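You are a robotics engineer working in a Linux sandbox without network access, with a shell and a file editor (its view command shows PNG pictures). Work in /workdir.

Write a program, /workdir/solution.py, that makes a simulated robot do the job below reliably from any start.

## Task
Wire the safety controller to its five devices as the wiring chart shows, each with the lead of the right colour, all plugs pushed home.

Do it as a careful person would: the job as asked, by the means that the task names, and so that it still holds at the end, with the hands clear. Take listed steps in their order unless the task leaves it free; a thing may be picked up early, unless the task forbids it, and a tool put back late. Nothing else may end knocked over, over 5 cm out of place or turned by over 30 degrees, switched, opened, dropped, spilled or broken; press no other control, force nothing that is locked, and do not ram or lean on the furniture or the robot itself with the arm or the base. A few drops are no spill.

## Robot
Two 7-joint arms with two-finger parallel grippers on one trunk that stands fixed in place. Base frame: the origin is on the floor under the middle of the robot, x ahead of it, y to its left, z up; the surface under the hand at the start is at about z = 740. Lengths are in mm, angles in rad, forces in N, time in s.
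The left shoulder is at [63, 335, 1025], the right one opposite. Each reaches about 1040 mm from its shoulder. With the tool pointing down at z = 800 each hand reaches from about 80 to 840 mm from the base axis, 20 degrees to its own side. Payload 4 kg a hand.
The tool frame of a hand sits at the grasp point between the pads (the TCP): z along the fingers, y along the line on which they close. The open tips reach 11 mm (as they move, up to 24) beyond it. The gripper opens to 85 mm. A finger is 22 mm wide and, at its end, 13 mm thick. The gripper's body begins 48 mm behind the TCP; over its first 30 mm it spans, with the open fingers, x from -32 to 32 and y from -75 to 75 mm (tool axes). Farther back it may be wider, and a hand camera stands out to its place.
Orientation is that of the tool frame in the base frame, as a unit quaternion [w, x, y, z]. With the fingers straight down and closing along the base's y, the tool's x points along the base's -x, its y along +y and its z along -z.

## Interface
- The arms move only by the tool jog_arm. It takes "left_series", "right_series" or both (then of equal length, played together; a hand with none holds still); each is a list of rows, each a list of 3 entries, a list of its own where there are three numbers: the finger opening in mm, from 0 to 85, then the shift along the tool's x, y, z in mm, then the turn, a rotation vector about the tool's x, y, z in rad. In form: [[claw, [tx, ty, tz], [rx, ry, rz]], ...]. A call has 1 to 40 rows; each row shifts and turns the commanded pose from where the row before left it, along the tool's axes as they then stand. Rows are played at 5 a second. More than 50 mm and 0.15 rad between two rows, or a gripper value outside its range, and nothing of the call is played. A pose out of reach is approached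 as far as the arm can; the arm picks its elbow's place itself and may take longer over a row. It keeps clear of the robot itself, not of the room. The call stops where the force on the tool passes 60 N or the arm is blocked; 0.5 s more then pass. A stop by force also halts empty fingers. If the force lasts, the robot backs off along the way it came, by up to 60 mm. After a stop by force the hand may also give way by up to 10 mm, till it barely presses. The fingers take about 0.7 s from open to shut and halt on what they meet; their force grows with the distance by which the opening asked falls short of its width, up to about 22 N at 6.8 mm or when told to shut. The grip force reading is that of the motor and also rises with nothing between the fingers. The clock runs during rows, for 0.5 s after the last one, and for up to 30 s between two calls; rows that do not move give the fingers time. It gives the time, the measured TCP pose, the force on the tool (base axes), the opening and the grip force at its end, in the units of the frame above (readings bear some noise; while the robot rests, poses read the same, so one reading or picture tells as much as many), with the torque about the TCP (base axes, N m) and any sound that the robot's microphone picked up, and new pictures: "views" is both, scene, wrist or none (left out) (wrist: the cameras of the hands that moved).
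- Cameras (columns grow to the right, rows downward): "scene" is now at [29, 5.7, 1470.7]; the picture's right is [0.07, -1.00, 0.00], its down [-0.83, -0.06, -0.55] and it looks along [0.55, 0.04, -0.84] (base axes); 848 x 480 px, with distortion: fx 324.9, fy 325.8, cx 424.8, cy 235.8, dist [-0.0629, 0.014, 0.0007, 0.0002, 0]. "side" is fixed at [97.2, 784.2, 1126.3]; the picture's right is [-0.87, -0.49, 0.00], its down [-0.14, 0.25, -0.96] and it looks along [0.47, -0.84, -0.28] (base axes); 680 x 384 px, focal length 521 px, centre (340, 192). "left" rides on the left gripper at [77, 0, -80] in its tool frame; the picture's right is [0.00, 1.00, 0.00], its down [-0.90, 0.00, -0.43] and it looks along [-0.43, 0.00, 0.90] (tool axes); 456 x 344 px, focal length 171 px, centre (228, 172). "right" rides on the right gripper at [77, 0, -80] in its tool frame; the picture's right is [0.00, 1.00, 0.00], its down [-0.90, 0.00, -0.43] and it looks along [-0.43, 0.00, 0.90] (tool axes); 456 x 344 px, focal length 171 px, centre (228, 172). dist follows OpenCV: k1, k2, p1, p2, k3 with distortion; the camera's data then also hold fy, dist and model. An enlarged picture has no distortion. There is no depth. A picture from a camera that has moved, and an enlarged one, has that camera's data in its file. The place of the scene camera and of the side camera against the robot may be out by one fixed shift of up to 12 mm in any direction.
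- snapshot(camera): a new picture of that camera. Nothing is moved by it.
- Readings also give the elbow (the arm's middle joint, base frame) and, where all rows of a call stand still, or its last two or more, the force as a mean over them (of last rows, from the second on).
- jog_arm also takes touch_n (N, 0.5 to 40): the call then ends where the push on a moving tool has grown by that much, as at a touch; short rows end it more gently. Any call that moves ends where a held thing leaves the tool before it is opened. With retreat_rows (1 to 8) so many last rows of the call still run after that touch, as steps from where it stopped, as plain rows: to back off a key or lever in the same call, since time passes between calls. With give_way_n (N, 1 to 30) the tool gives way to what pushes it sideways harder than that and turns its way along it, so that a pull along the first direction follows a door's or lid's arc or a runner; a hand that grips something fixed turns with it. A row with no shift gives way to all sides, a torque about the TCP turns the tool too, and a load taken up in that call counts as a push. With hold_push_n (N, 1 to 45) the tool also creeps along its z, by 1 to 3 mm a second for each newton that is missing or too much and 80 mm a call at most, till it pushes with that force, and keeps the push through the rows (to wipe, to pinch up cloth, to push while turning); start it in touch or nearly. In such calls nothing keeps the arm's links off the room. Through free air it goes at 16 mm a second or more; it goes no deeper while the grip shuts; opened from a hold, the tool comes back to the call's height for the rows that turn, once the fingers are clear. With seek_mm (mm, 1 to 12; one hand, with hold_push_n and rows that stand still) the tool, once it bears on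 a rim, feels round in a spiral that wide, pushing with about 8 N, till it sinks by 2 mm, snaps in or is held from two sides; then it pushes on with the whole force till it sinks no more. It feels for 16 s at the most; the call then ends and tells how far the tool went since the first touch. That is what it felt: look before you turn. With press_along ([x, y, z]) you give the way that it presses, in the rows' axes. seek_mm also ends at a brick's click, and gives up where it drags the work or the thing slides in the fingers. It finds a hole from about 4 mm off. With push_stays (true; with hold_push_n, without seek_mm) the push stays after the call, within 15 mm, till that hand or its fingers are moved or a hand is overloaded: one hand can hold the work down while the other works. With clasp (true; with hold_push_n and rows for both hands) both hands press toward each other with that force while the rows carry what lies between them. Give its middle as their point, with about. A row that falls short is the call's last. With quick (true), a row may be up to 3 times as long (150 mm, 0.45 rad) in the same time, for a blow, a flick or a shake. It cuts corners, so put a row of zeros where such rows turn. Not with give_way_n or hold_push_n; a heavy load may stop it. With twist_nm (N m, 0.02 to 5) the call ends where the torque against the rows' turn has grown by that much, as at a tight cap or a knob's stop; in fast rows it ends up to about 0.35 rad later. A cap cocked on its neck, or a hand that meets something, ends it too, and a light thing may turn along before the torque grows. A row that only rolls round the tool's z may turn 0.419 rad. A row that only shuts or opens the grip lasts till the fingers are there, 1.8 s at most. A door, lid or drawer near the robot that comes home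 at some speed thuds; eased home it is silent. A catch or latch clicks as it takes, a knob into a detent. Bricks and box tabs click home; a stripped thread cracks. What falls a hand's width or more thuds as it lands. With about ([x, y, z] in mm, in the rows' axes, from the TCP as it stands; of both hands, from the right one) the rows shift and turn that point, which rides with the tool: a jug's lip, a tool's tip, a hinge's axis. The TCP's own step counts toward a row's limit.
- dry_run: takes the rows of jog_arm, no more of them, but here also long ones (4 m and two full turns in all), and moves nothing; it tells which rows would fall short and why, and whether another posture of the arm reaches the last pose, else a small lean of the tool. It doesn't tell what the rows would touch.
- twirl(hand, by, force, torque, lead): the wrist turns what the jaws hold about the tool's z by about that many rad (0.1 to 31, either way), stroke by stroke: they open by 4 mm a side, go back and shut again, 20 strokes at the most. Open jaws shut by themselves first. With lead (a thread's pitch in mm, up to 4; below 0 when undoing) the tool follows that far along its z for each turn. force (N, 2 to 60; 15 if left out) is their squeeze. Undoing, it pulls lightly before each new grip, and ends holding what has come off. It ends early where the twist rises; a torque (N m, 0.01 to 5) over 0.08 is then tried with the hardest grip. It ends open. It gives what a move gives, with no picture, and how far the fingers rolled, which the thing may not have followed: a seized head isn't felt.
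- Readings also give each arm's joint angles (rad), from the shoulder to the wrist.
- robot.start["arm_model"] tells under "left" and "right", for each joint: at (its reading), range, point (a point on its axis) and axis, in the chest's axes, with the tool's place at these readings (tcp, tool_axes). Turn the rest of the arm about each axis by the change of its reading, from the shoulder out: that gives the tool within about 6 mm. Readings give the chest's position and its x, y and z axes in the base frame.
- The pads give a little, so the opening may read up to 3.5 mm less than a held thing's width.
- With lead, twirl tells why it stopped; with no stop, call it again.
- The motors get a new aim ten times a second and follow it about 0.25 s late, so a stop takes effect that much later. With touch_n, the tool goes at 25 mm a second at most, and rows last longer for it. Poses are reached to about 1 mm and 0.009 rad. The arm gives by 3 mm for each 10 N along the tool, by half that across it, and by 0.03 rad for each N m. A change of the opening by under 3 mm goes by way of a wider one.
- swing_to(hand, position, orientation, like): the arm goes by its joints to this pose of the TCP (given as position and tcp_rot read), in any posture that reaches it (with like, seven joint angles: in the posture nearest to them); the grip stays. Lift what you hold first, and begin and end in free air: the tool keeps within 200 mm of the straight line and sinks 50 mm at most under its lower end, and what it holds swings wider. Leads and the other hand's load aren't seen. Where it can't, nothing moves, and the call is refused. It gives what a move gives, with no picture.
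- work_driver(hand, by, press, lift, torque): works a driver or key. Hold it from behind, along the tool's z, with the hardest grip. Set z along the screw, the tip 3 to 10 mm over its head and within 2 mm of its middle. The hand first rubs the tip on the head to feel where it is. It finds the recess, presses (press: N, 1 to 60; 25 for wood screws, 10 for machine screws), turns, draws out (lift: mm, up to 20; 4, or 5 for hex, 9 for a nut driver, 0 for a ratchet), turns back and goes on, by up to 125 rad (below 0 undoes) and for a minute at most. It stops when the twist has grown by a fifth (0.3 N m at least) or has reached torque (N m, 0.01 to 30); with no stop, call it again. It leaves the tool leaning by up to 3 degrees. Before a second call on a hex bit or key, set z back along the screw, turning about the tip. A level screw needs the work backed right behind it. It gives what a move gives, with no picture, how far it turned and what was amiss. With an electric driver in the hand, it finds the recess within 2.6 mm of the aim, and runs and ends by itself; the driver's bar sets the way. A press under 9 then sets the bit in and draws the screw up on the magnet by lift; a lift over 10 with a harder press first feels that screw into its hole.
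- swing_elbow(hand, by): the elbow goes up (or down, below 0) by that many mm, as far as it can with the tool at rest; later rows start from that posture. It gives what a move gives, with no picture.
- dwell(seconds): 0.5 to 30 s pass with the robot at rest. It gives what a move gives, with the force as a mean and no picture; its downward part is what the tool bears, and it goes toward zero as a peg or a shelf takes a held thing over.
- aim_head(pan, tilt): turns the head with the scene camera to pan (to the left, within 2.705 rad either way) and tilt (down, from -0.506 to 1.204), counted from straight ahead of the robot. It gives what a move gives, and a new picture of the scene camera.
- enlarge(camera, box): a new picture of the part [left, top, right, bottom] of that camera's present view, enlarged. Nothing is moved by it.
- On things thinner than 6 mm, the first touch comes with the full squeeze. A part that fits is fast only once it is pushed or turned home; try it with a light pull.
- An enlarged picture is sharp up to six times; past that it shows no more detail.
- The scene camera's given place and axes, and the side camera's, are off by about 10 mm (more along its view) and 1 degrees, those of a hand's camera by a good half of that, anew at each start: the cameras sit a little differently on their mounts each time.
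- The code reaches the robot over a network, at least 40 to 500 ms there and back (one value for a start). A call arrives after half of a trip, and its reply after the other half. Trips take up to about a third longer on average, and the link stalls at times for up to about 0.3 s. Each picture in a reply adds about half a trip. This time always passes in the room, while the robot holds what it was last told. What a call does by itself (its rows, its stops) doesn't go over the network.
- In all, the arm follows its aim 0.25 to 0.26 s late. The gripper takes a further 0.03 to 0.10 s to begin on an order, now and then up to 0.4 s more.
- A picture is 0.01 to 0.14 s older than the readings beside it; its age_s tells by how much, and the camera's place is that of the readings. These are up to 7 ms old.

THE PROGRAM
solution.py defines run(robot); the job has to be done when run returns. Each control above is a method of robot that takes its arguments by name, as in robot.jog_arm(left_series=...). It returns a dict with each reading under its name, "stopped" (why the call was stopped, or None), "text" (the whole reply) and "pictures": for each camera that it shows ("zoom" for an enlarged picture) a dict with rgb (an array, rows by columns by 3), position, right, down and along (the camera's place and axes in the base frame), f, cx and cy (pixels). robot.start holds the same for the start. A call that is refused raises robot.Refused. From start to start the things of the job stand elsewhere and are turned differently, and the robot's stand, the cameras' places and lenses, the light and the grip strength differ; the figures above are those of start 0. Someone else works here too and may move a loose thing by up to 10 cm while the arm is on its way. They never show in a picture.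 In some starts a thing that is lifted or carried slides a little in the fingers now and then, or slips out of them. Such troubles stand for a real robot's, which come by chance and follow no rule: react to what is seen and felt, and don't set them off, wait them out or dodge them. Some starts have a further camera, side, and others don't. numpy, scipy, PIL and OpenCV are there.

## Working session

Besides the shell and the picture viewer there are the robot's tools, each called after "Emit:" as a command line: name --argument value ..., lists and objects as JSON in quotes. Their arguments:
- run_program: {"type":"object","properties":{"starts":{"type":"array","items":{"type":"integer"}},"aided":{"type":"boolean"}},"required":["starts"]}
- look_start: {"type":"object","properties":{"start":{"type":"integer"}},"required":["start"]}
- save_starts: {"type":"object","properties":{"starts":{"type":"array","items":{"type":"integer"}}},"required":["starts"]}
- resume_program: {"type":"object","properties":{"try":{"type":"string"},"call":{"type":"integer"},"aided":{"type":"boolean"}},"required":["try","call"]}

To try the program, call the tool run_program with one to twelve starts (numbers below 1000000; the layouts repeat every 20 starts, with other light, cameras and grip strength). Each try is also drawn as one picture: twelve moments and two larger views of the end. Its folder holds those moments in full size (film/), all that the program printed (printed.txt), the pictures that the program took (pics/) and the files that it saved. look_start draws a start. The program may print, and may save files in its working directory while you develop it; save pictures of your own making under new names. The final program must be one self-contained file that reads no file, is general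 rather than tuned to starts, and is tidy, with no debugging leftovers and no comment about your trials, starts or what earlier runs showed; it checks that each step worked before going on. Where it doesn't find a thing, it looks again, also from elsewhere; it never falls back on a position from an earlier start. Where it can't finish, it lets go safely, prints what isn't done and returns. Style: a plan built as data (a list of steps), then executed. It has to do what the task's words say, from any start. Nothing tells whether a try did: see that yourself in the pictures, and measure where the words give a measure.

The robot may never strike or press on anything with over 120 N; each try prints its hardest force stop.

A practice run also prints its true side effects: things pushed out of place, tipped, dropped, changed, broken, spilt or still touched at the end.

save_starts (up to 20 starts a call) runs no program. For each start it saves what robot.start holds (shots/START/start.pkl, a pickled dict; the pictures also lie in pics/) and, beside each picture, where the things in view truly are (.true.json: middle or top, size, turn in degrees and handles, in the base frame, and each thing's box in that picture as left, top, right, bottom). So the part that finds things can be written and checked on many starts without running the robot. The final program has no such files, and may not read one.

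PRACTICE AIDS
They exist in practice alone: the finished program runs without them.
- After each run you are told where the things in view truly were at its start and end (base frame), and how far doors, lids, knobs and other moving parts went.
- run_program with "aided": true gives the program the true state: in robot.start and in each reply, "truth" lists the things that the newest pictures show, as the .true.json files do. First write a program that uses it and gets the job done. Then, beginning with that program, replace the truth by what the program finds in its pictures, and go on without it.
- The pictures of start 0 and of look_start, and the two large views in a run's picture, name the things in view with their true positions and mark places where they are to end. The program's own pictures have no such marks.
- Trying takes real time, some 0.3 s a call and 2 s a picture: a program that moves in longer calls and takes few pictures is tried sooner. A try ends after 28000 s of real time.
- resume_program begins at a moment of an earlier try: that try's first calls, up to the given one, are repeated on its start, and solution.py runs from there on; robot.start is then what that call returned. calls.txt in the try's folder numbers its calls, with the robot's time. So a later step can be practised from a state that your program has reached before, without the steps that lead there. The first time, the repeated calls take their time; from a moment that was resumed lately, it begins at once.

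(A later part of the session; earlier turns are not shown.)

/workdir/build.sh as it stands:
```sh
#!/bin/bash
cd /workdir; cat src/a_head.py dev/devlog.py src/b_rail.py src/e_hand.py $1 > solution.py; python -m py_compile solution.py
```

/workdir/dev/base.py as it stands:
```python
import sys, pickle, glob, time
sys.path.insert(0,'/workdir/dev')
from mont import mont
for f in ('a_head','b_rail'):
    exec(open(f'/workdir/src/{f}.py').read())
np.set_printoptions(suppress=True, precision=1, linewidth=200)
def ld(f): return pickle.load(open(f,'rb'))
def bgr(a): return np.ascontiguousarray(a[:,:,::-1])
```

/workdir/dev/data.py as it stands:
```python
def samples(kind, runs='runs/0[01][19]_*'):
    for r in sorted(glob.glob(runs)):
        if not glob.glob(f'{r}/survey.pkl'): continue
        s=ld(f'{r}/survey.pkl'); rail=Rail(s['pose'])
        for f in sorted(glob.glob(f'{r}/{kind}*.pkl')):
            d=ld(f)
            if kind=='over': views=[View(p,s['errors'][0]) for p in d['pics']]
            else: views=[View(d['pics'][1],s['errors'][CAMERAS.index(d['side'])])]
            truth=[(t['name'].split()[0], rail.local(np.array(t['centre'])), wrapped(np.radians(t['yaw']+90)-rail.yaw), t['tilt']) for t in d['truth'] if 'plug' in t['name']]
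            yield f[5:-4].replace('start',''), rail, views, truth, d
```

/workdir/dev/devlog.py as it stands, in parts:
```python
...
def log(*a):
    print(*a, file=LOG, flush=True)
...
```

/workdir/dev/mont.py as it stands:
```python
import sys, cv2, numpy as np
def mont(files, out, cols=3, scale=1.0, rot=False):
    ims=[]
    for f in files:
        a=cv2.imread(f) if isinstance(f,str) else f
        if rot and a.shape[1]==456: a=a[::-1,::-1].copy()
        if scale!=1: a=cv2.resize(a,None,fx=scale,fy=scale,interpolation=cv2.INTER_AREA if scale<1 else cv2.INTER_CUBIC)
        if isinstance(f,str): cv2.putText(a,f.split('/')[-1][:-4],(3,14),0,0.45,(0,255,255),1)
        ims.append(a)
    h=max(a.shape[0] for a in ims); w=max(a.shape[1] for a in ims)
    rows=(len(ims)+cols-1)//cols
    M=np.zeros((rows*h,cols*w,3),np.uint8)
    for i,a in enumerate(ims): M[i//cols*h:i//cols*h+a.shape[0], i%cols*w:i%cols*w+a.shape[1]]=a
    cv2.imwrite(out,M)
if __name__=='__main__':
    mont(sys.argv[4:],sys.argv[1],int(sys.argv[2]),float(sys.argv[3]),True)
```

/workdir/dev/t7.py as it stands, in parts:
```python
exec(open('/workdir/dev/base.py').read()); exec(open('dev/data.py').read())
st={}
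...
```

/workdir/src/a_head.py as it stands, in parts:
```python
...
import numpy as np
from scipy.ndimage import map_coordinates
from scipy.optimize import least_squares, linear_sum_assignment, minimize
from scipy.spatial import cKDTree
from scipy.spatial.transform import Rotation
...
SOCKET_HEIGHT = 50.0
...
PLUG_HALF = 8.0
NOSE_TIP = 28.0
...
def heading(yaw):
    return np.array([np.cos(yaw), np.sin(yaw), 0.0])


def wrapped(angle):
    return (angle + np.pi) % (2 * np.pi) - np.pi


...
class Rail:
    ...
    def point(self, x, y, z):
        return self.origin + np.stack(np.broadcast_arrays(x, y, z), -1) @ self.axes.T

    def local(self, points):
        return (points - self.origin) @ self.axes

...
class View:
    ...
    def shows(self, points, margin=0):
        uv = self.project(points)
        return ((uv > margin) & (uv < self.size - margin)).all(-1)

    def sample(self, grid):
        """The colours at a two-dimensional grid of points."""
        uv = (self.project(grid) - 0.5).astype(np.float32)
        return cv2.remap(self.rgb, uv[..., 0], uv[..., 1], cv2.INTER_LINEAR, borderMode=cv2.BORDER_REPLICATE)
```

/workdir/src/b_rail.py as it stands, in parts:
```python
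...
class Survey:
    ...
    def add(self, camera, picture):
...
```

```bash
cd /workdir; cat > src/c_leads.py <<'E'


# ---------------------------------------------------------------- the leads

# Hue, its leeway and the least strength of each colour, in log colour against the table's grey.
HUES = {"red": (-0.45, 0.42, 0.4), "yellow": (0.40, 0.42, 0.45), "green": (1.85, 0.55, 0.17), "blue": (3.21, 0.5, 0.33)}
COLOURS = (*HUES, "white")
LYING = PLUG_HALF - SOCKET_HEIGHT
CABLE_STEP = 5.0

# Points on a plug's outline: along, across, outward normal, half the height of the edge there, weight.
OUTLINE = np.array(
    [(s, side * 8.0, 0, side, 5.5, 1.0) for side in (-1, 1) for s in np.arange(-15.5, 8, 2.5)]
    + [(-18.5, side * 6.0, -0.9, side * 0.44, 5.0, 1.5) for side in (-1, 1)]
    + [(10.0, side * 6.5, 0.8, side * 0.6, 5.0, 1.0) for side in (-1, 1)]
    + [(11.0, t, 1, 0, 5.0, 0.7) for t in (-3, 0, 3)]
    + [(s, side * (9.2 + 0.2 * s), -0.2, side * 0.98, 1.0, 1.0) for side in (-1, 1) for s in (-22, -24.5, -27)]
    + [(s, side * 2.6, 0, side, 0.5, 0.7) for side in (-1, 1) for s in range(-31, -44, -3)])
INSIDE = np.array([(s, t) for s in range(-15, 9, 3) for t in (-5, 0, 5)], float)

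Plug = namedtuple("Plug", "colour place yaw score")


def disc(size):
    return cv2.getStructuringElement(cv2.MORPH_ELLIPSE, (size, size))


def blurred(picture, sigma):
    return cv2.GaussianBlur(picture, (0, 0), sigma)


def placed(shape, place, yaw):
    """The points of a flat shape, turned by yaw and moved to place; both may be arrays."""
    c, s = np.cos(yaw)[..., None], np.sin(yaw)[..., None]
    return np.asarray(place)[..., None, :] + np.stack(
        [c * shape[..., 0] - s * shape[..., 1], s * shape[..., 0] + c * shape[..., 1]], -1)


def log_colour(rgb):
    """Brightness and the two axes of colour, on a log scale."""
    r, g, b = np.moveaxis(np.log(rgb + np.float32(6)), -1, 0)
    return (r + g + b) / 3, np.stack([(r - b) / 2 ** 0.5, (2 * g - r - b) / 6 ** 0.5], -1)


def colour_shares(tint):
    """For each of the four strong colours, a map from 0 to 1 of where it is."""
    strength, hue = np.hypot(tint[..., 0], tint[..., 1]), np.arctan2(tint[..., 1], tint[..., 0])
    return {name: np.clip(strength / least - 0.5, 0, 1) * (np.abs(wrapped(hue - middle)) < leeway)
            for name, (middle, leeway, least) in HUES.items()}


class Ground:
    """A plan view of one level of the rail frame, one pixel to the mm, and the leads in it."""

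    def __init__(self, views, rail, xs, ys, level=LYING):
        self.corner = np.array([xs[0], ys[0]], float)
        self.eye = rail.local(views[0].position) - [0, 0, level]
        x, y = np.meshgrid(np.arange(*xs), np.arange(*ys), indexing="ij")
        grid = rail.point(x, y, level)
        rgb, self.seen = views[0].sample(grid).astype(np.float32), views[0].shows(grid, 1)
        for view in views[1:]:
            more, shown = view.sample(grid).astype(np.float32), view.shows(grid, 1)
            both, new = shown & self.seen, shown & ~self.seen
            rgb[new] = more[new] * np.median((rgb[both] + 1) / (more[both] + 1), axis=0)
            self.seen |= shown
        light, tint = log_colour(blurred(rgb, 0.6))
        tint -= np.median(tint[self.seen & (x < -20)][::7], axis=0)
        self.share = {name: share * self.seen for name, share in colour_shares(tint).items()}
        self.coloured = np.max(list(self.share.values()), axis=0)
        plain = self.seen & (cv2.dilate(self.coloured, disc(3)) < 0.5)
        self.share["white"] = np.clip(cv2.morphologyEx(light, cv2.MORPH_TOPHAT, disc(25)) / 0.2, 0, 1) * plain
        self.cable = dict(self.share)
        self.cable["white"] = np.clip(cv2.morphologyEx(light, cv2.MORPH_TOPHAT, disc(9)) / 0.2 - 0.15, 0, 1) * plain
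        self.light, self.rgb = light, rgb

    def at(self, picture, points):
        index = np.moveaxis(points - self.corner, -1, 0)
        return map_coordinates(picture, index, order=1, mode="constant", output=np.float32)

    def foreign(self, colour):
        """Where a strong colour other than this one is."""
        return np.max([share for name, share in self.share.items() if name not in (colour, "white")], axis=0)

    def plugs(self, colour, near=None, reach=0.0, count=6):
        """The likeliest plugs of a colour, best first."""
        shade = self.light / 0.03 if colour == "white" else self.share[colour] / 0.08
        slope = np.gradient(blurred(shade, 0.7))
        slope = slope / np.hypot(np.hypot(*slope), 1.0)
        hidden = cv2.dilate(self.foreign(colour), disc(5))
        filled = np.maximum(self.share[colour], 0.6 * hidden)

        def score(poses):
            place, yaw = poses[..., :2], poses[..., 2]
            normals = placed(OUTLINE[:, 2:4], np.zeros(2), yaw)
            slant = (place - self.eye[:2])[..., None, :] / self.eye[2]
            points = placed(OUTLINE[:, :2], place, yaw)
            points += normals * (np.abs((normals * slant).sum(-1)) * OUTLINE[:, 4])[..., None]
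            edges = -self.at(slope[0], points) * normals[..., 0] - self.at(slope[1], points) * normals[..., 1]
            edges = np.maximum(edges, 1.4 * self.at(hidden, points) - 1)
            return np.average(edges, -1, OUTLINE[:, 5]) * self.at(filled, placed(INSIDE, place, yaw)).mean(-1)

        blobs = blurred(self.share[colour], 5.0)
        peaks = np.argwhere((blobs > 0.45) & (blobs >= cv2.dilate(blobs, np.ones((11, 11)))))
        seeds = peaks[np.argsort(-blobs[tuple(peaks.T)])] + self.corner
        seeds = seeds[seeds[:, 0] < -15 if near is None else np.linalg.norm(seeds - near, axis=1) < reach]
        found = []
        for seed in seeds[:3 * count]:
            yaws = np.arange(-np.pi, np.pi, np.pi / 18)
            places = placed(np.array(list(product((-3.0, 1, 5, 9, 13), (-3, -1, 1, 3)))), seed, yaws)
            poses = np.dstack([places, np.broadcast_to(yaws[:, None], places.shape[:2])]).reshape(-1, 3)
            for step in (2.0, 1.0, 1.0, 0.5, 0.25):
                poses = poses[score(poses).argmax()] + step * np.array(list(product((-1, 0, 1), repeat=3))) * [1, 1, 0.04]
            scores = score(poses)
            x, y, yaw = poses[scores.argmax()]
            found.append(Plug(colour, np.array([x, y]), wrapped(yaw), scores.max()))
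        kept = []
        for plug in sorted(found, key=lambda plug: -plug.score):
            if all(np.linalg.norm(plug.place - other.place) > 14 for other in kept):
                kept.append(plug)
        return kept[:count]

    def trace(self, plug, length):
        """Points along the cable, from the plug's tail on, as far as it can be followed."""
        there = np.maximum(blurred(self.cable[plug.colour], 1.0), 0.5 * self.foreign(plug.colour))
        paths = (plug.place - NOSE_TIP * heading(plug.yaw)[:2])[None, None]
        yaws, scores = np.array([plug.yaw]), np.zeros(1)
        bends = np.linspace(-0.3, 0.3, 9)
        for _ in range(int(length / CABLE_STEP)):
            yaws = yaws[:, None] + bends
            ends = paths[:, -1:] - CABLE_STEP * np.stack([np.cos(yaws), np.sin(yaws)], -1)
            scores = scores[:, None] + self.at(there, ends) - 4 * bends ** 2
            best = np.unravel_index(np.argsort(-scores, axis=None)[:150], scores.shape)
            paths, yaws, scores = np.concatenate([paths[best[0]], ends[best][:, None]], 1), yaws[best], scores[best]
        lost = np.convolve(self.at(there, paths[0]) < 0.25, np.ones(3), "valid") >= 3
        return paths[0][:max(lost.argmax(), 6) if lost.any() else None]
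E
sed -i "s/for f in ('a_head','b_rail'):/for f in ('a_head','b_rail','c_leads'):/" dev/base.py
cat > dev/t8.py <<'E'
exec(open('/workdir/dev/base.py').read()); exec(open('dev/data.py').read())
kind=sys.argv[1]; every=int(sys.argv[2]); res=[]; fp=[]; ims=[]; T=[]
for n,(name,rail,views,truth,d) in enumerate(samples(kind,*sys.argv[3:])):
    if n%every: continue
    t0=time.process_time()
    if kind=='over': g=Ground(views,rail,(-340,0),(-450,400)); cols=COLOURS
    else:
        c=rail.local(np.array(d['target']['centre'])); g=Ground(views,rail,(c[0]-125,min(c[0]+60,0)),(c[1]-90,c[1]+90)); cols=[d['target']['name'].split()[0]]
    for col in cols:
        ps=g.plugs(col); used=set()
        for tc,c,yaw,tilt in truth:
            if tc!=col or c[2]>-12 or not g.at(g.seen.astype(np.float32),c[:2]+np.array([[-25,0],[0,20],[0,-20]])).min()>.5: continue
            i=min(range(len(ps)),key=lambda i:np.linalg.norm(ps[i].place-c[:2]),default=None)
            bad=True
            if i is None or np.linalg.norm(ps[i].place-c[:2])>14: res.append((col,name,0,99,99,99,c[2],0))
            else:
                p=ps[i]; used.add(i); e=p.place-c[:2]; h=heading(yaw)
                res.append((col,name,p.score,e@h[:2],e[1]*h[0]-e[0]*h[1],np.degrees(wrapped(p.yaw-yaw)),c[2],i)); bad=p.score<.4 or abs(res[-1][5])>8 or np.linalg.norm(e)>4.5
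            if bad:
                i0,j0=(c[:2]-g.corner).astype(int); im=cv2.copyMakeBorder(g.rgb.clip(0,255).astype(np.uint8),50,50,50,50,0)[i0:i0+100,j0:j0+100]
                im=cv2.resize(bgr(im[::-1,::-1]),None,fx=2,fy=2); r=res[-1]
                cv2.putText(im,f'{name[4:]} {col[0]}',(2,12),0,.4,(0,255,255)); cv2.putText(im,f'{r[2]:.2f} {r[3]:.0f} {r[4]:.0f} {r[5]:.0f}',(2,195),0,.45,(0,255,255)); ims.append(im)
        fp+=[(round(p.score,2),col,name,p.place.round().tolist()) for i,p in enumerate(ps) if i not in used and not any(tc==col and np.linalg.norm(p.place-c[:2])<35 and c[2]>-12 or tc==col and np.linalg.norm(p.place-c[:2])<5 for tc,c,_,_ in truth)]
    T.append(time.process_time()-t0)
np.set_printoptions(precision=2)
for col in COLOURS:
    a=np.array([r[2:] for r in res if r[0]==col]); ok=a[a[:,1]<50]
    print(col,len(a),'miss',len(a)-len(ok),'score',np.percentile(ok[:,0],[0,5,50]),'along',np.percentile(ok[:,1],[5,50,95]),'across',np.percentile(ok[:,2],[5,50,95]),'yaw',np.percentile(ok[:,3],[5,50,95]),'rank>1',(ok[:,5]>1).sum())
print(sorted(fp,reverse=True)[:8], np.mean(T))
if ims: mont(ims[:40],'v/a.png',8)
E
python dev/t8.py near 1 'runs/011_*'; cp v/a.png v/b.png; python dev/t8.py over 4
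```

```text
red 39 miss 0 score [0.77 0.84 0.96] along [-0.06  0.68  1.51] across [-1.27 -0.17  0.84] yaw [-0.48  0.36  1.17] rank>1 0
yellow 43 miss 3 score [0.51 0.59 0.95] along [-2.13  1.    2.23] across [-1.21 -0.25  0.61] yaw [-1.47  0.02  1.03] rank>1 0
green 42 miss 0 score [0.39 0.86 0.95] along [1.13 1.88 3.  ] across [-1.   -0.02  1.45] yaw [-1.19 -0.04  1.25] rank>1 0
blue 42 miss 0 score [0.54 0.71 0.92] along [-0.72  0.81  2.02] across [-1.14  0.23  1.88] yaw [-0.7   0.5   2.84] rank>1 0
white 44 miss 0 score [0.68 0.78 0.93] along [-3.52  1.2   2.35] across [-1.11 -0.05  0.71] yaw [-0.76  0.31  2.38] rank>1 0
[(np.float64(0.73), 'white', '011_26/near02', [-135.0, -66.0]), (np.float64(0.72), 'white', '011_33/near11', [-68.0, -133.0]), (np.float64(0.72), 'white', '011_26/near03', [-141.0, -67.0]), (np.float64(0.69), 'white', '011_33/near11', [-84.0, -109.0]), (np.float64(0.68), 'white', '011_28/near10', [-92.0, -187.0]), (np.float64(0.67), 'white', '011_25/near11', [-64.0, -142.0]), (np.float64(0.66), 'white', '011_33/near10', [-86.0, -200.0]), (np.float64(0.64), 'white', '011_26/near03', [-193.0, -74.0])] 0.1105281447785714
red 82 miss 0 score [0.7  0.83 0.94] along [-0.02  0.88  1.69] across [-1.45 -0.19  0.66] yaw [-0.39  0.61  1.74] rank>1 0
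yellow 89 miss 2 score [0.32 0.65 0.92] along [-0.38  1.14  2.07] across [-1.1   0.07  1.4 ] yaw [-2.19  0.1   3.14] rank>1 0
green 107 miss 1 score [0.31 0.66 0.89] along [-0.68  0.94  2.22] across [-0.95  0.42  1.6 ] yaw [-1.85  0.26  2.74] rank>1 0
blue 73 miss 2 score [0.52 0.66 0.92] along [-0.4   0.62  1.72] across [-0.93 -0.09  0.76] yaw [-0.73  0.35  1.55] rank>1 0
white 87 miss 1 score [0.53 0.64 0.9 ] along [-7.05  1.71  5.78] across [-2.36 -0.59  0.69] yaw [ -2.34   0.3  176.93] rank>1 7
[(np.float64(0.79), 'white', '009_3/over07', [-84.0, -206.0]), (np.float64(0.78), 'white', '009_4/over00', [-269.0, -279.0]), (np.float64(0.76), 'white', '009_9/over00', [-193.0, 147.0]), (np.float64(0.75), 'white', '011_23/over05', [-244.0, -152.0]), (np.float64(0.75), 'white', '011_23/over01', [-244.0, -152.0]), (np.float64(0.74), 'white', '009_0/over08', [-153.0, -228.0]), (np.float64(0.74), 'white', '009_0/over04', [-152.0, -229.0]), (np.float64(0.73), 'white', '011_35/over09', [-182.0, -72.0])] 1.1770798944857142
```

View /workdir/v/a.png

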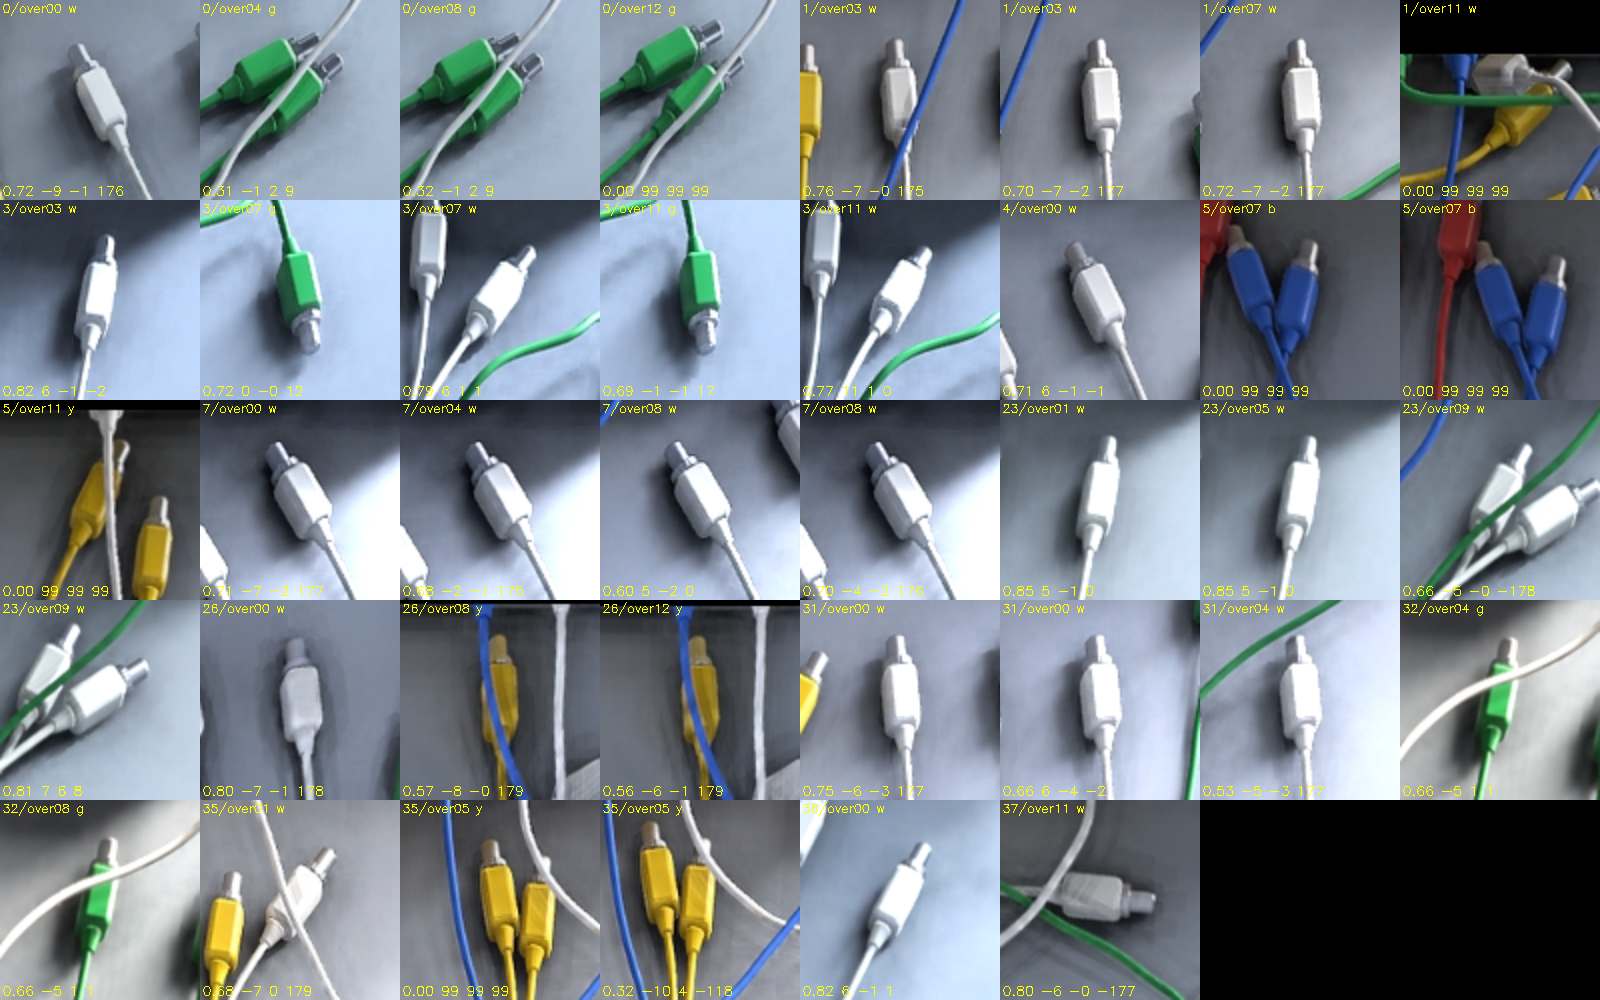

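View /workdir/v/b.png

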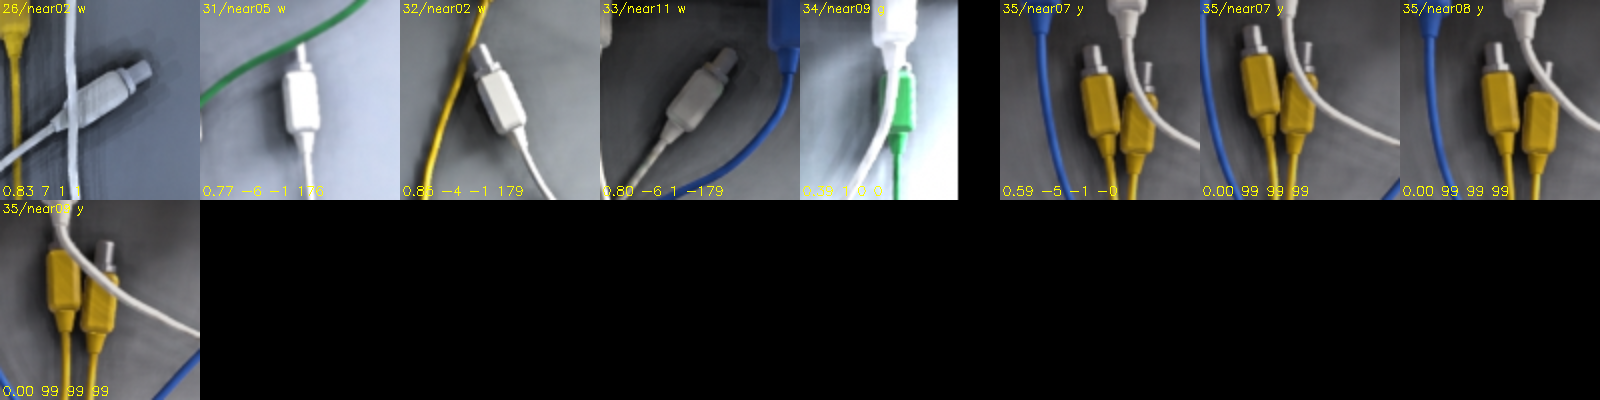

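```bash
cd /workdir; python - <<'E'
s=open('src/c_leads.py').read()
a=s.index('# Points on a plug'); b=s.index('Plug = namedtuple')
s=s[:a]+'''# Points on a plug's outline: along, across, outward normal, half the height of the edge there, weight.
OUTLINE = np.array(
    [(s, side * 8.0, 0, side, 5.5, 1.0) for side in (-1, 1) for s in np.arange(-14.5, 9, 2.5)]
    + [(-17.5, side * 6.0, -0.9, side * 0.44, 5.0, 1.5) for side in (-1, 1)]
    + [(11.0, side * 6.5, 0.8, side * 0.6, 5.0, 1.0) for side in (-1, 1)]
    + [(12.0, t, 1, 0, 5.0, 0.7) for t in (-3, 0, 3)]
    + [(s, side * (9.0 + 0.2 * s), -0.2, side * 0.98, 1.0, 1.0) for side in (-1, 1) for s in (-21.5, -24, -26.5)]
    + [(s, side * 2.6, 0, side, 0.5, 0.7) for side in (-1, 1) for s in range(-31, -44, -3)])
NOSE = np.array([(s, side * 4.0, 0, side, 1.0, 1.0) for side in (-1, 1) for s in (20, 23, 26)]
                + [(NOSE_TIP, t, 1, 0, 3.0, 1.0) for t in (-2, 0, 2)])
INSIDE = np.array([(s, t) for s in range(-14, 10, 3) for t in (-5, 0, 5)], float)

'''+s[b:]
a=s.index('        plain = self.seen'); b=s.index('    def trace')
s=s[:a]+'''        plain = self.seen & (cv2.dilate(self.coloured, disc(3)) < 0.5)
        pale = light / 0.12 + tint[..., 0] / 0.05
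        around = median_filter(pale[1::3, 1::3], footprint=np.indices((21, 21)).prod(0) % 2, mode="mirror")
        pale = np.maximum(pale - cv2.resize(around, pale.shape[::-1]), (rgb.min(-1) - 215) / 20).clip(0, 1) * plain
        self.share["white"] = pale * (cv2.morphologyEx(light, cv2.MORPH_TOPHAT, disc(27)) / 0.15).clip(0, 1)
        self.cable = dict(self.share)
        self.cable["white"] = pale * (cv2.morphologyEx(light, cv2.MORPH_TOPHAT, disc(9)) / 0.15 - 0.2).clip(0, 1)
        self.relief = slopes(light / 0.03)
        self.rgb = rgb

    def at(self, picture, points):
        index = np.moveaxis(points - self.corner, -1, 0)
        return map_coordinates(picture, index, order=1, mode="constant", output=np.float32)

    def foreign(self, colour):
        """Where the leads of the other colours are."""
        return np.max([there for name, there in self.cable.items() if name != colour], axis=0)

    def _edges(self, outline, slope, hidden, poses):
        """How well the picture's slopes point into an outline, and how far each of its points is hidden."""
        place, yaw = poses[..., :2], poses[..., 2]
        normals = placed(outline[:, 2:4], np.zeros(2), yaw)
        slant = (place - self.eye[:2])[..., None, :] / self.eye[2]
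        points = placed(outline[:, :2], place, yaw)
        points += normals * (np.abs((normals * slant).sum(-1)) * outline[:, 4])[..., None]
        return (-self.at(slope[0], points) * normals[..., 0] - self.at(slope[1], points) * normals[..., 1],
                self.at(hidden, points))

    def plugs(self, colour, near=None, reach=0.0):
        """The likely plugs of a colour, best first."""
        slope = self.relief if colour == "white" else slopes(self.share[colour] / 0.08)
        foreign = self.foreign(colour)
        hidden = cv2.dilate(foreign, disc(3))
        filled = np.maximum(self.share[colour], 0.7 * cv2.dilate(foreign, disc(5)))
        own = self.share[colour]
        cable = np.maximum(blurred(self.cable[colour], 1.0), 0.5 * foreign)

        def score(poses):
            body, covered = self._edges(OUTLINE, slope, hidden, poses)
            body = np.average(np.maximum(body, 1.4 * covered - 1), -1, OUTLINE[:, 5])
            nose = np.abs(self._edges(NOSE, self.relief, hidden, poses)[0]).mean(-1)
            inside = placed(INSIDE, poses[..., :2], poses[..., 2])
            return (0.8 * body + 0.2 * nose) * np.minimum(self.at(filled, inside).mean(-1),
                                                          2 * self.at(own, inside).mean(-1))

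        blobs = blurred(filled, 3.5) + 0.3 * blurred(own, 3.5)
        peaks = np.argwhere((blobs > 0.9) & (blobs >= cv2.dilate(blobs, np.ones((9, 9)))))
        seeds = []
        for seed in peaks[np.argsort(-blobs[tuple(peaks.T)])] + self.corner:
            if ((seed[0] < -15 if near is None else np.linalg.norm(seed - near) < reach)
                    and all(np.linalg.norm(seed - other) > 10 for other in seeds)):
                seeds.append(seed)
        found = []
        for seed in seeds[:14]:
            yaws = np.arange(-np.pi, np.pi, np.pi / 18)
            places = placed(np.array(list(product((-6.0, -2, 2, 6, 10, 14), (-3, -1, 1, 3)))), seed, yaws)
            poses = np.dstack([places, np.broadcast_to(yaws[:, None], places.shape[:2])]).reshape(-1, 3)
            scores = score(poses)
            forward = np.cos(poses[:, 2] - poses[scores.argmax(), 2])
            for way in (forward > 0, forward < 0):
                pose = poses[way][scores[way].argmax()]
                for step in (2.0, 1.0, 1.0, 0.5, 0.25):
                    tries = pose + step * np.array(list(product((-1, 0, 1), repeat=3))) * [1, 1, 0.04]
                    fits = score(tries)
                    pose = tries[fits.argmax()]
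                if fits.max() > 0.3:
                    plug = Plug(colour, pose[:2], wrapped(pose[2]), 0.0)
                    held = np.sort(self.at(cable, self._follow(cable, plug, 50.0)[1:]))[:6].mean()
                    found.append(plug._replace(score=fits.max() * min(1.0, 0.4 + held)))
        kept = []
        for plug in sorted(found, key=lambda plug: -plug.score):
            body = placed(INSIDE, plug.place, plug.yaw)
            if all(cdist(body, placed(INSIDE, other.place, other.yaw)).min() > 3 for other in kept):
                kept.append(plug)
        return kept

'''+s[b:]
a=s.index('    def trace')
s=s[:a]+'''    def _follow(self, cable, plug, length):
        paths = (plug.place - NOSE_TIP * heading(plug.yaw)[:2])[None, None]
        yaws, scores = np.array([plug.yaw]), np.zeros(1)
        bends = np.linspace(-0.3, 0.3, 9)
        for _ in range(int(length / CABLE_STEP)):
            yaws = yaws[:, None] + bends
            ends = paths[:, -1:] - CABLE_STEP * np.stack([np.cos(yaws), np.sin(yaws)], -1)
            scores = scores[:, None] + self.at(cable, ends) - 4 * bends ** 2
            best = np.unravel_index(np.argsort(-scores, axis=None)[:150], scores.shape)
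            paths, yaws, scores = np.concatenate([paths[best[0]], ends[best][:, None]], 1), yaws[best], scores[best]
        return paths[0]

    def trace(self, plug, length):
        """Points along the cable, from the plug's tail on, as far as it can be followed."""
        cable = np.maximum(blurred(self.cable[plug.colour], 1.0), 0.5 * self.foreign(plug.colour))
        path = self._follow(cable, plug, length)
        lost = np.convolve(self.at(cable, path) < 0.25, np.ones(3), "valid") >= 3
        return path[:max(lost.argmax(), 6)] if lost.any() else path
'''
s=s.replace('''def log_colour''','''def slopes(picture):
    """The gradient, levelled off at one."""
    slope = np.array(np.gradient(blurred(picture, 0.7)))
    return slope / np.hypot(np.hypot(*slope), 1.0)


def log_colour''')
open('src/c_leads.py','w').write(s)
s=open('src/a_head.py').read()
s=s.replace("import map_coordinates","import map_coordinates, median_filter").replace("from scipy.spatial import cKDTree","from scipy.spatial.distance import cdist")
open('src/a_head.py','w').write(s)
E
python dev/t8.py near 1 'runs/011_*'; cp v/a.png v/b.png; python dev/t8.py over 4; python -c "
import sys; sys.path.insert(0,'dev')
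from mont import *
a,b=cv2.imread('v/a.png'),cv2.imread('v/b.png'); cv2.imwrite('v/a.png',np.vstack([a,b]))"
```

```text
red 39 miss 0 score [0.8  0.85 0.96] along [-0.98 -0.38  0.4 ] across [-1.38 -0.09  0.79] yaw [-0.37  0.38  1.18] rank>1 0
yellow 43 miss 2 score [0.47 0.56 0.92] along [-1.39  0.07  1.46] across [-1.27 -0.25  0.53] yaw [-1.43 -0.08  0.92] rank>1 0
green 42 miss 0 score [0.63 0.87 0.91] along [-0.13  0.81  1.61] across [-1.04  0.27  1.46] yaw [-1.16  0.06  1.71] rank>1 0
blue 42 miss 0 score [0.56 0.73 0.92] along [-1.62 -0.3   1.02] across [-1.09 -0.    1.65] yaw [-1.01  0.26  1.73] rank>1 0
white 44 miss 0 score [0.51 0.69 0.9 ] along [-0.5   0.3   2.44] across [-1.48 -0.29  0.67] yaw [-1.6   0.12  1.34] rank>1 0
[(np.float64(0.52), 'yellow', '011_35/near07', [-157.0, -67.0]), (np.float64(0.41), 'white', '011_25/near11', [-136.0, -100.0]), (np.float64(0.41), 'white', '011_23/near11', [-67.0, -219.0]), (np.float64(0.38), 'white', '011_23/near12', [-67.0, -219.0]), (np.float64(0.36), 'white', '011_23/near10', [-67.0, -217.0]), (np.float64(0.32), 'white', '011_33/near10', [-82.0, -207.0]), (np.float64(0.32), 'white', '011_23/near10', [-121.0, -169.0]), (np.float64(0.3), 'white', '011_37/near06', [-92.0, -34.0])] 0.15907103841428574
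red 82 miss 0 score [0.75 0.82 0.92] along [-0.81  0.15  0.7 ] across [-1.36 -0.34  0.66] yaw [-0.55  0.58  1.62] rank>1 0
yellow 89 miss 1 score [0.5  0.71 0.89] along [-0.9   0.46  1.34] across [-1.25  0.05  0.89] yaw [-1.47 -0.13  1.7 ] rank>1 0
green 107 miss 0 score [0.42 0.7  0.87] along [-1.2   0.18  1.45] across [-0.75  0.45  1.8 ] yaw [-1.4   0.19  2.57] rank>1 0
blue 73 miss 1 score [0.45 0.64 0.9 ] along [-0.93 -0.02  0.96] across [-1.18 -0.17  0.7 ] yaw [-1.02  0.2   1.41] rank>1 0
white 87 miss 1 score [0.59 0.62 0.91] along [-0.32  1.06  4.02] across [-2.78 -0.67  0.52] yaw [-1.79 -0.25  1.48] rank>1 0
[(np.float64(0.61), 'white', '011_32/over08', [-84.0, -235.0]), (np.float64(0.59), 'white', '011_32/over04', [-87.0, -233.0]), (np.float64(0.59), 'white', '009_3/over07', [-155.0, -193.0]), (np.float64(0.55), 'white', '009_3/over11', [-110.0, 68.0]), (np.float64(0.53), 'white', '011_26/over08', [-215.0, -60.0]), (np.float64(0.52), 'yellow', '011_34/over05', [-174.0, 119.0]), (np.float64(0.52), 'white', '009_7/over00', [-231.0, -328.0]), (np.float64(0.5), 'white', '009_7/over04', [-231.0, -328.0])] 1.4426190153428575
```

View /workdir/v/a.png

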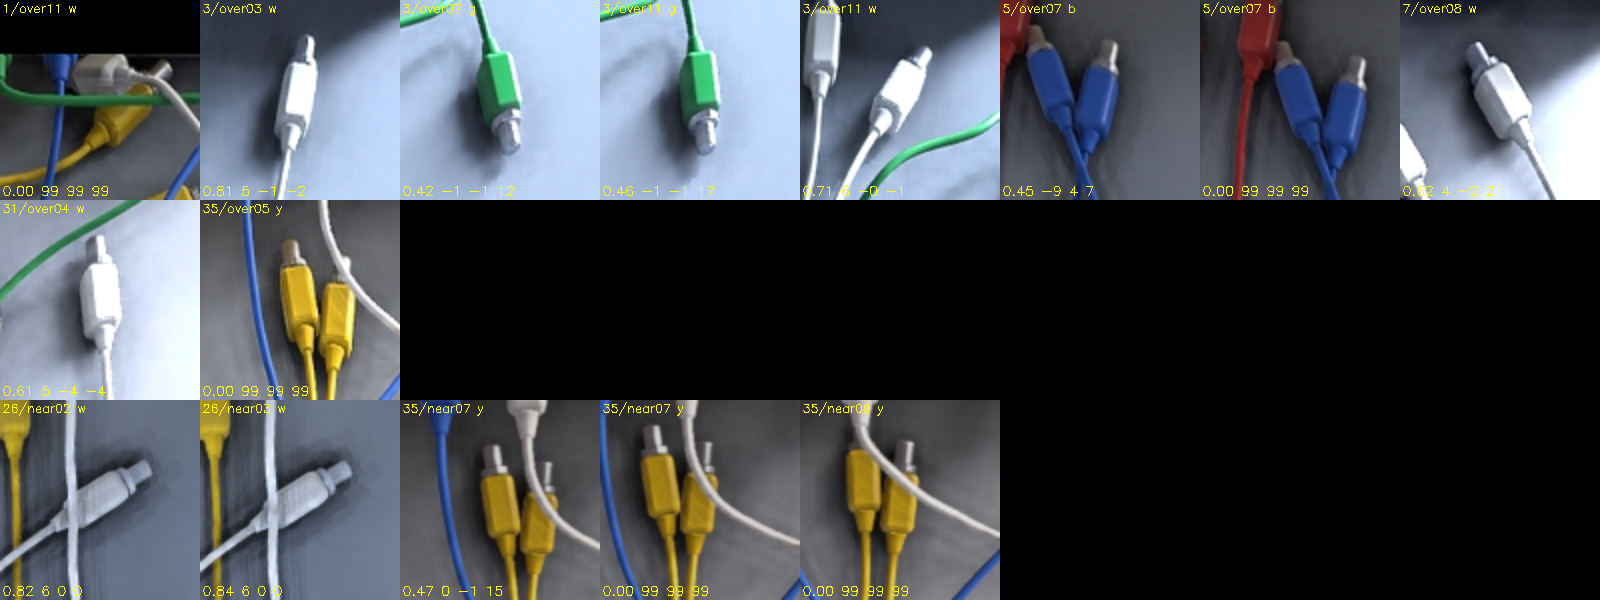

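```bash
cd /workdir && ls . src dev && cat build.sh && cat src/a_head.py && cat dev/devlog.py
```

```text
.:
__pycache__
build.sh
dev
pics
runs
shots
solution.py
src
start0
v

dev:
aided.py
aided2.py
base.py
data.py
devlog.py
find0.py
lg.sh
mont.py
ov.py
t1.py
t2.py
t3.py
t4.py
t5.py
t6.py
t7.py
t8.py
util.py
x.py

src:
a_head.py
b_rail.py
c_leads.py
e_hand.py
#!/bin/bash
cd /workdir; cat src/a_head.py dev/devlog.py src/b_rail.py src/e_hand.py $1 > solution.py; python -m py_compile solution.py
"""Wire the safety controller to its five devices as the wiring chart shows.

Lengths are in mm, angles in rad, forces in N. The rail frame has its origin in
the mouth of the middle port, x into the sockets, y to the left and z up.
"""
from collections import namedtuple
from itertools import permutations, product

import cv2
import numpy as np
from scipy.ndimage import map_coordinates, median_filter
from scipy.optimize import least_squares, linear_sum_assignment, minimize
from scipy.spatial.distance import cdist
from scipy.spatial.transform import Rotation

# The rail: where its ten sockets sit along it, from the left.
SOCKET_Y = np.array([235.0, 155, 72, 36, 0, -36, -72, -155, -235, -315])
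PORTS = (2, 3, 4, 5, 6)
DEVICES = (0, 1, 7, 8, 9)
DARK_FACES = (0, 9)
TABLE_Z = 740.0
SOCKET_HEIGHT = 50.0

# A plug, along its axis from its middle.
PLUG_HALF = 8.0
NOSE_TIP = 28.0
BODY = (-19.0, 11.0)
GRIP_AT = -4.0
SEATED_AT = -15.5

UP = np.array([0.0, 0.0, 1.0])
FINGERS_DOWN = np.diag([-1.0, 1.0, -1.0])
SIDES = {"left": 1, "right": -1}


class Trouble(Exception):
    """A step did not work out."""


def turn(vector):
    return Rotation.from_rotvec(vector).as_matrix()


def turn_between(a, b):
    return Rotation.from_matrix(a.T @ b).as_rotvec()


def heading(yaw):
    return np.array([np.cos(yaw), np.sin(yaw), 0.0])


def wrapped(angle):
    return (angle + np.pi) % (2 * np.pi) - np.pi


def tool_axes(yaw, pitch):
    """The tool pointing down and tipped forward by pitch, facing along yaw."""
    return turn([0, 0, yaw]) @ turn([0, -pitch, 0]) @ FINGERS_DOWN


class Rail:
    """The pose of the rail that carries the controller and the devices."""

    def __init__(self, pose):
        self.pose = np.array(pose, float)
        self.origin, self.yaw = self.pose[:3], self.pose[3]
        self.axes = turn([0, 0, self.yaw])
        self.table = self.origin[2] - SOCKET_HEIGHT

    def point(self, x, y, z):
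        return self.origin + np.stack(np.broadcast_arrays(x, y, z), -1) @ self.axes.T

    def local(self, points):
        return (points - self.origin) @ self.axes

    def socket(self, k):
        return self.point(0.0, SOCKET_Y[k], 0.0)

    def corners(self, xs, ys, zs):
        return self.point(*np.array(list(product(xs, ys, zs)), float).T)


class View:
    """A picture, and its camera as shifted and turned on its mount by `error`."""

    def __init__(self, picture, error=np.zeros(6)):
        axes = np.column_stack([picture[k] for k in ("right", "down", "along")])
        self.picture, self.rgb = picture, picture["rgb"]
        self.position = np.asarray(picture["position"]) + axes @ error[:3]
        self.axes = axes @ turn(error[3:])
        self.f = np.array([picture["f"], picture.get("fy", picture["f"])])
        self.centre = np.array([picture["cx"], picture["cy"]])
        self.k1, self.k2 = picture.get("dist", (0.0, 0.0))[:2]
        self.size = np.array(self.rgb.shape[1::-1])

    def _bulge(self, xy):
        r2 = np.minimum((xy ** 2).sum(-1, keepdims=True), 4.0)
        return 1 + self.k1 * r2 + self.k2 * r2 ** 2

    def project(self, points):
        d = (points - self.position) @ self.axes
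        xy = d[..., :2] / np.maximum(d[..., 2:], 1.0)
        return xy * self._bulge(xy) * self.f + self.centre

    def hit(self, pixel, z):
        """Where the ray through a pixel meets the level z."""
        xy = seen = (np.asarray(pixel) - self.centre) / self.f
        for _ in range(5):
            xy = seen / self._bulge(xy)
        ray = self.axes @ np.append(xy, 1.0)
        return self.position + ray * (z - self.position[2]) / ray[2]

    def shows(self, points, margin=0):
        uv = self.project(points)
        return ((uv > margin) & (uv < self.size - margin)).all(-1)

    def sample(self, grid):
        """The colours at a two-dimensional grid of points."""
        uv = (self.project(grid) - 0.5).astype(np.float32)
        return cv2.remap(self.rgb, uv[..., 0], uv[..., 1], cv2.INTER_LINEAR, borderMode=cv2.BORDER_REPLICATE)


import pickle
np.set_printoptions(suppress=True, precision=1, linewidth=200)
LOG = open('log.txt', 'w')
def log(*a):
    print(*a, file=LOG, flush=True)
def keep(name, thing):
    pickle.dump(thing, open(name + '.pkl', 'wb'))
```

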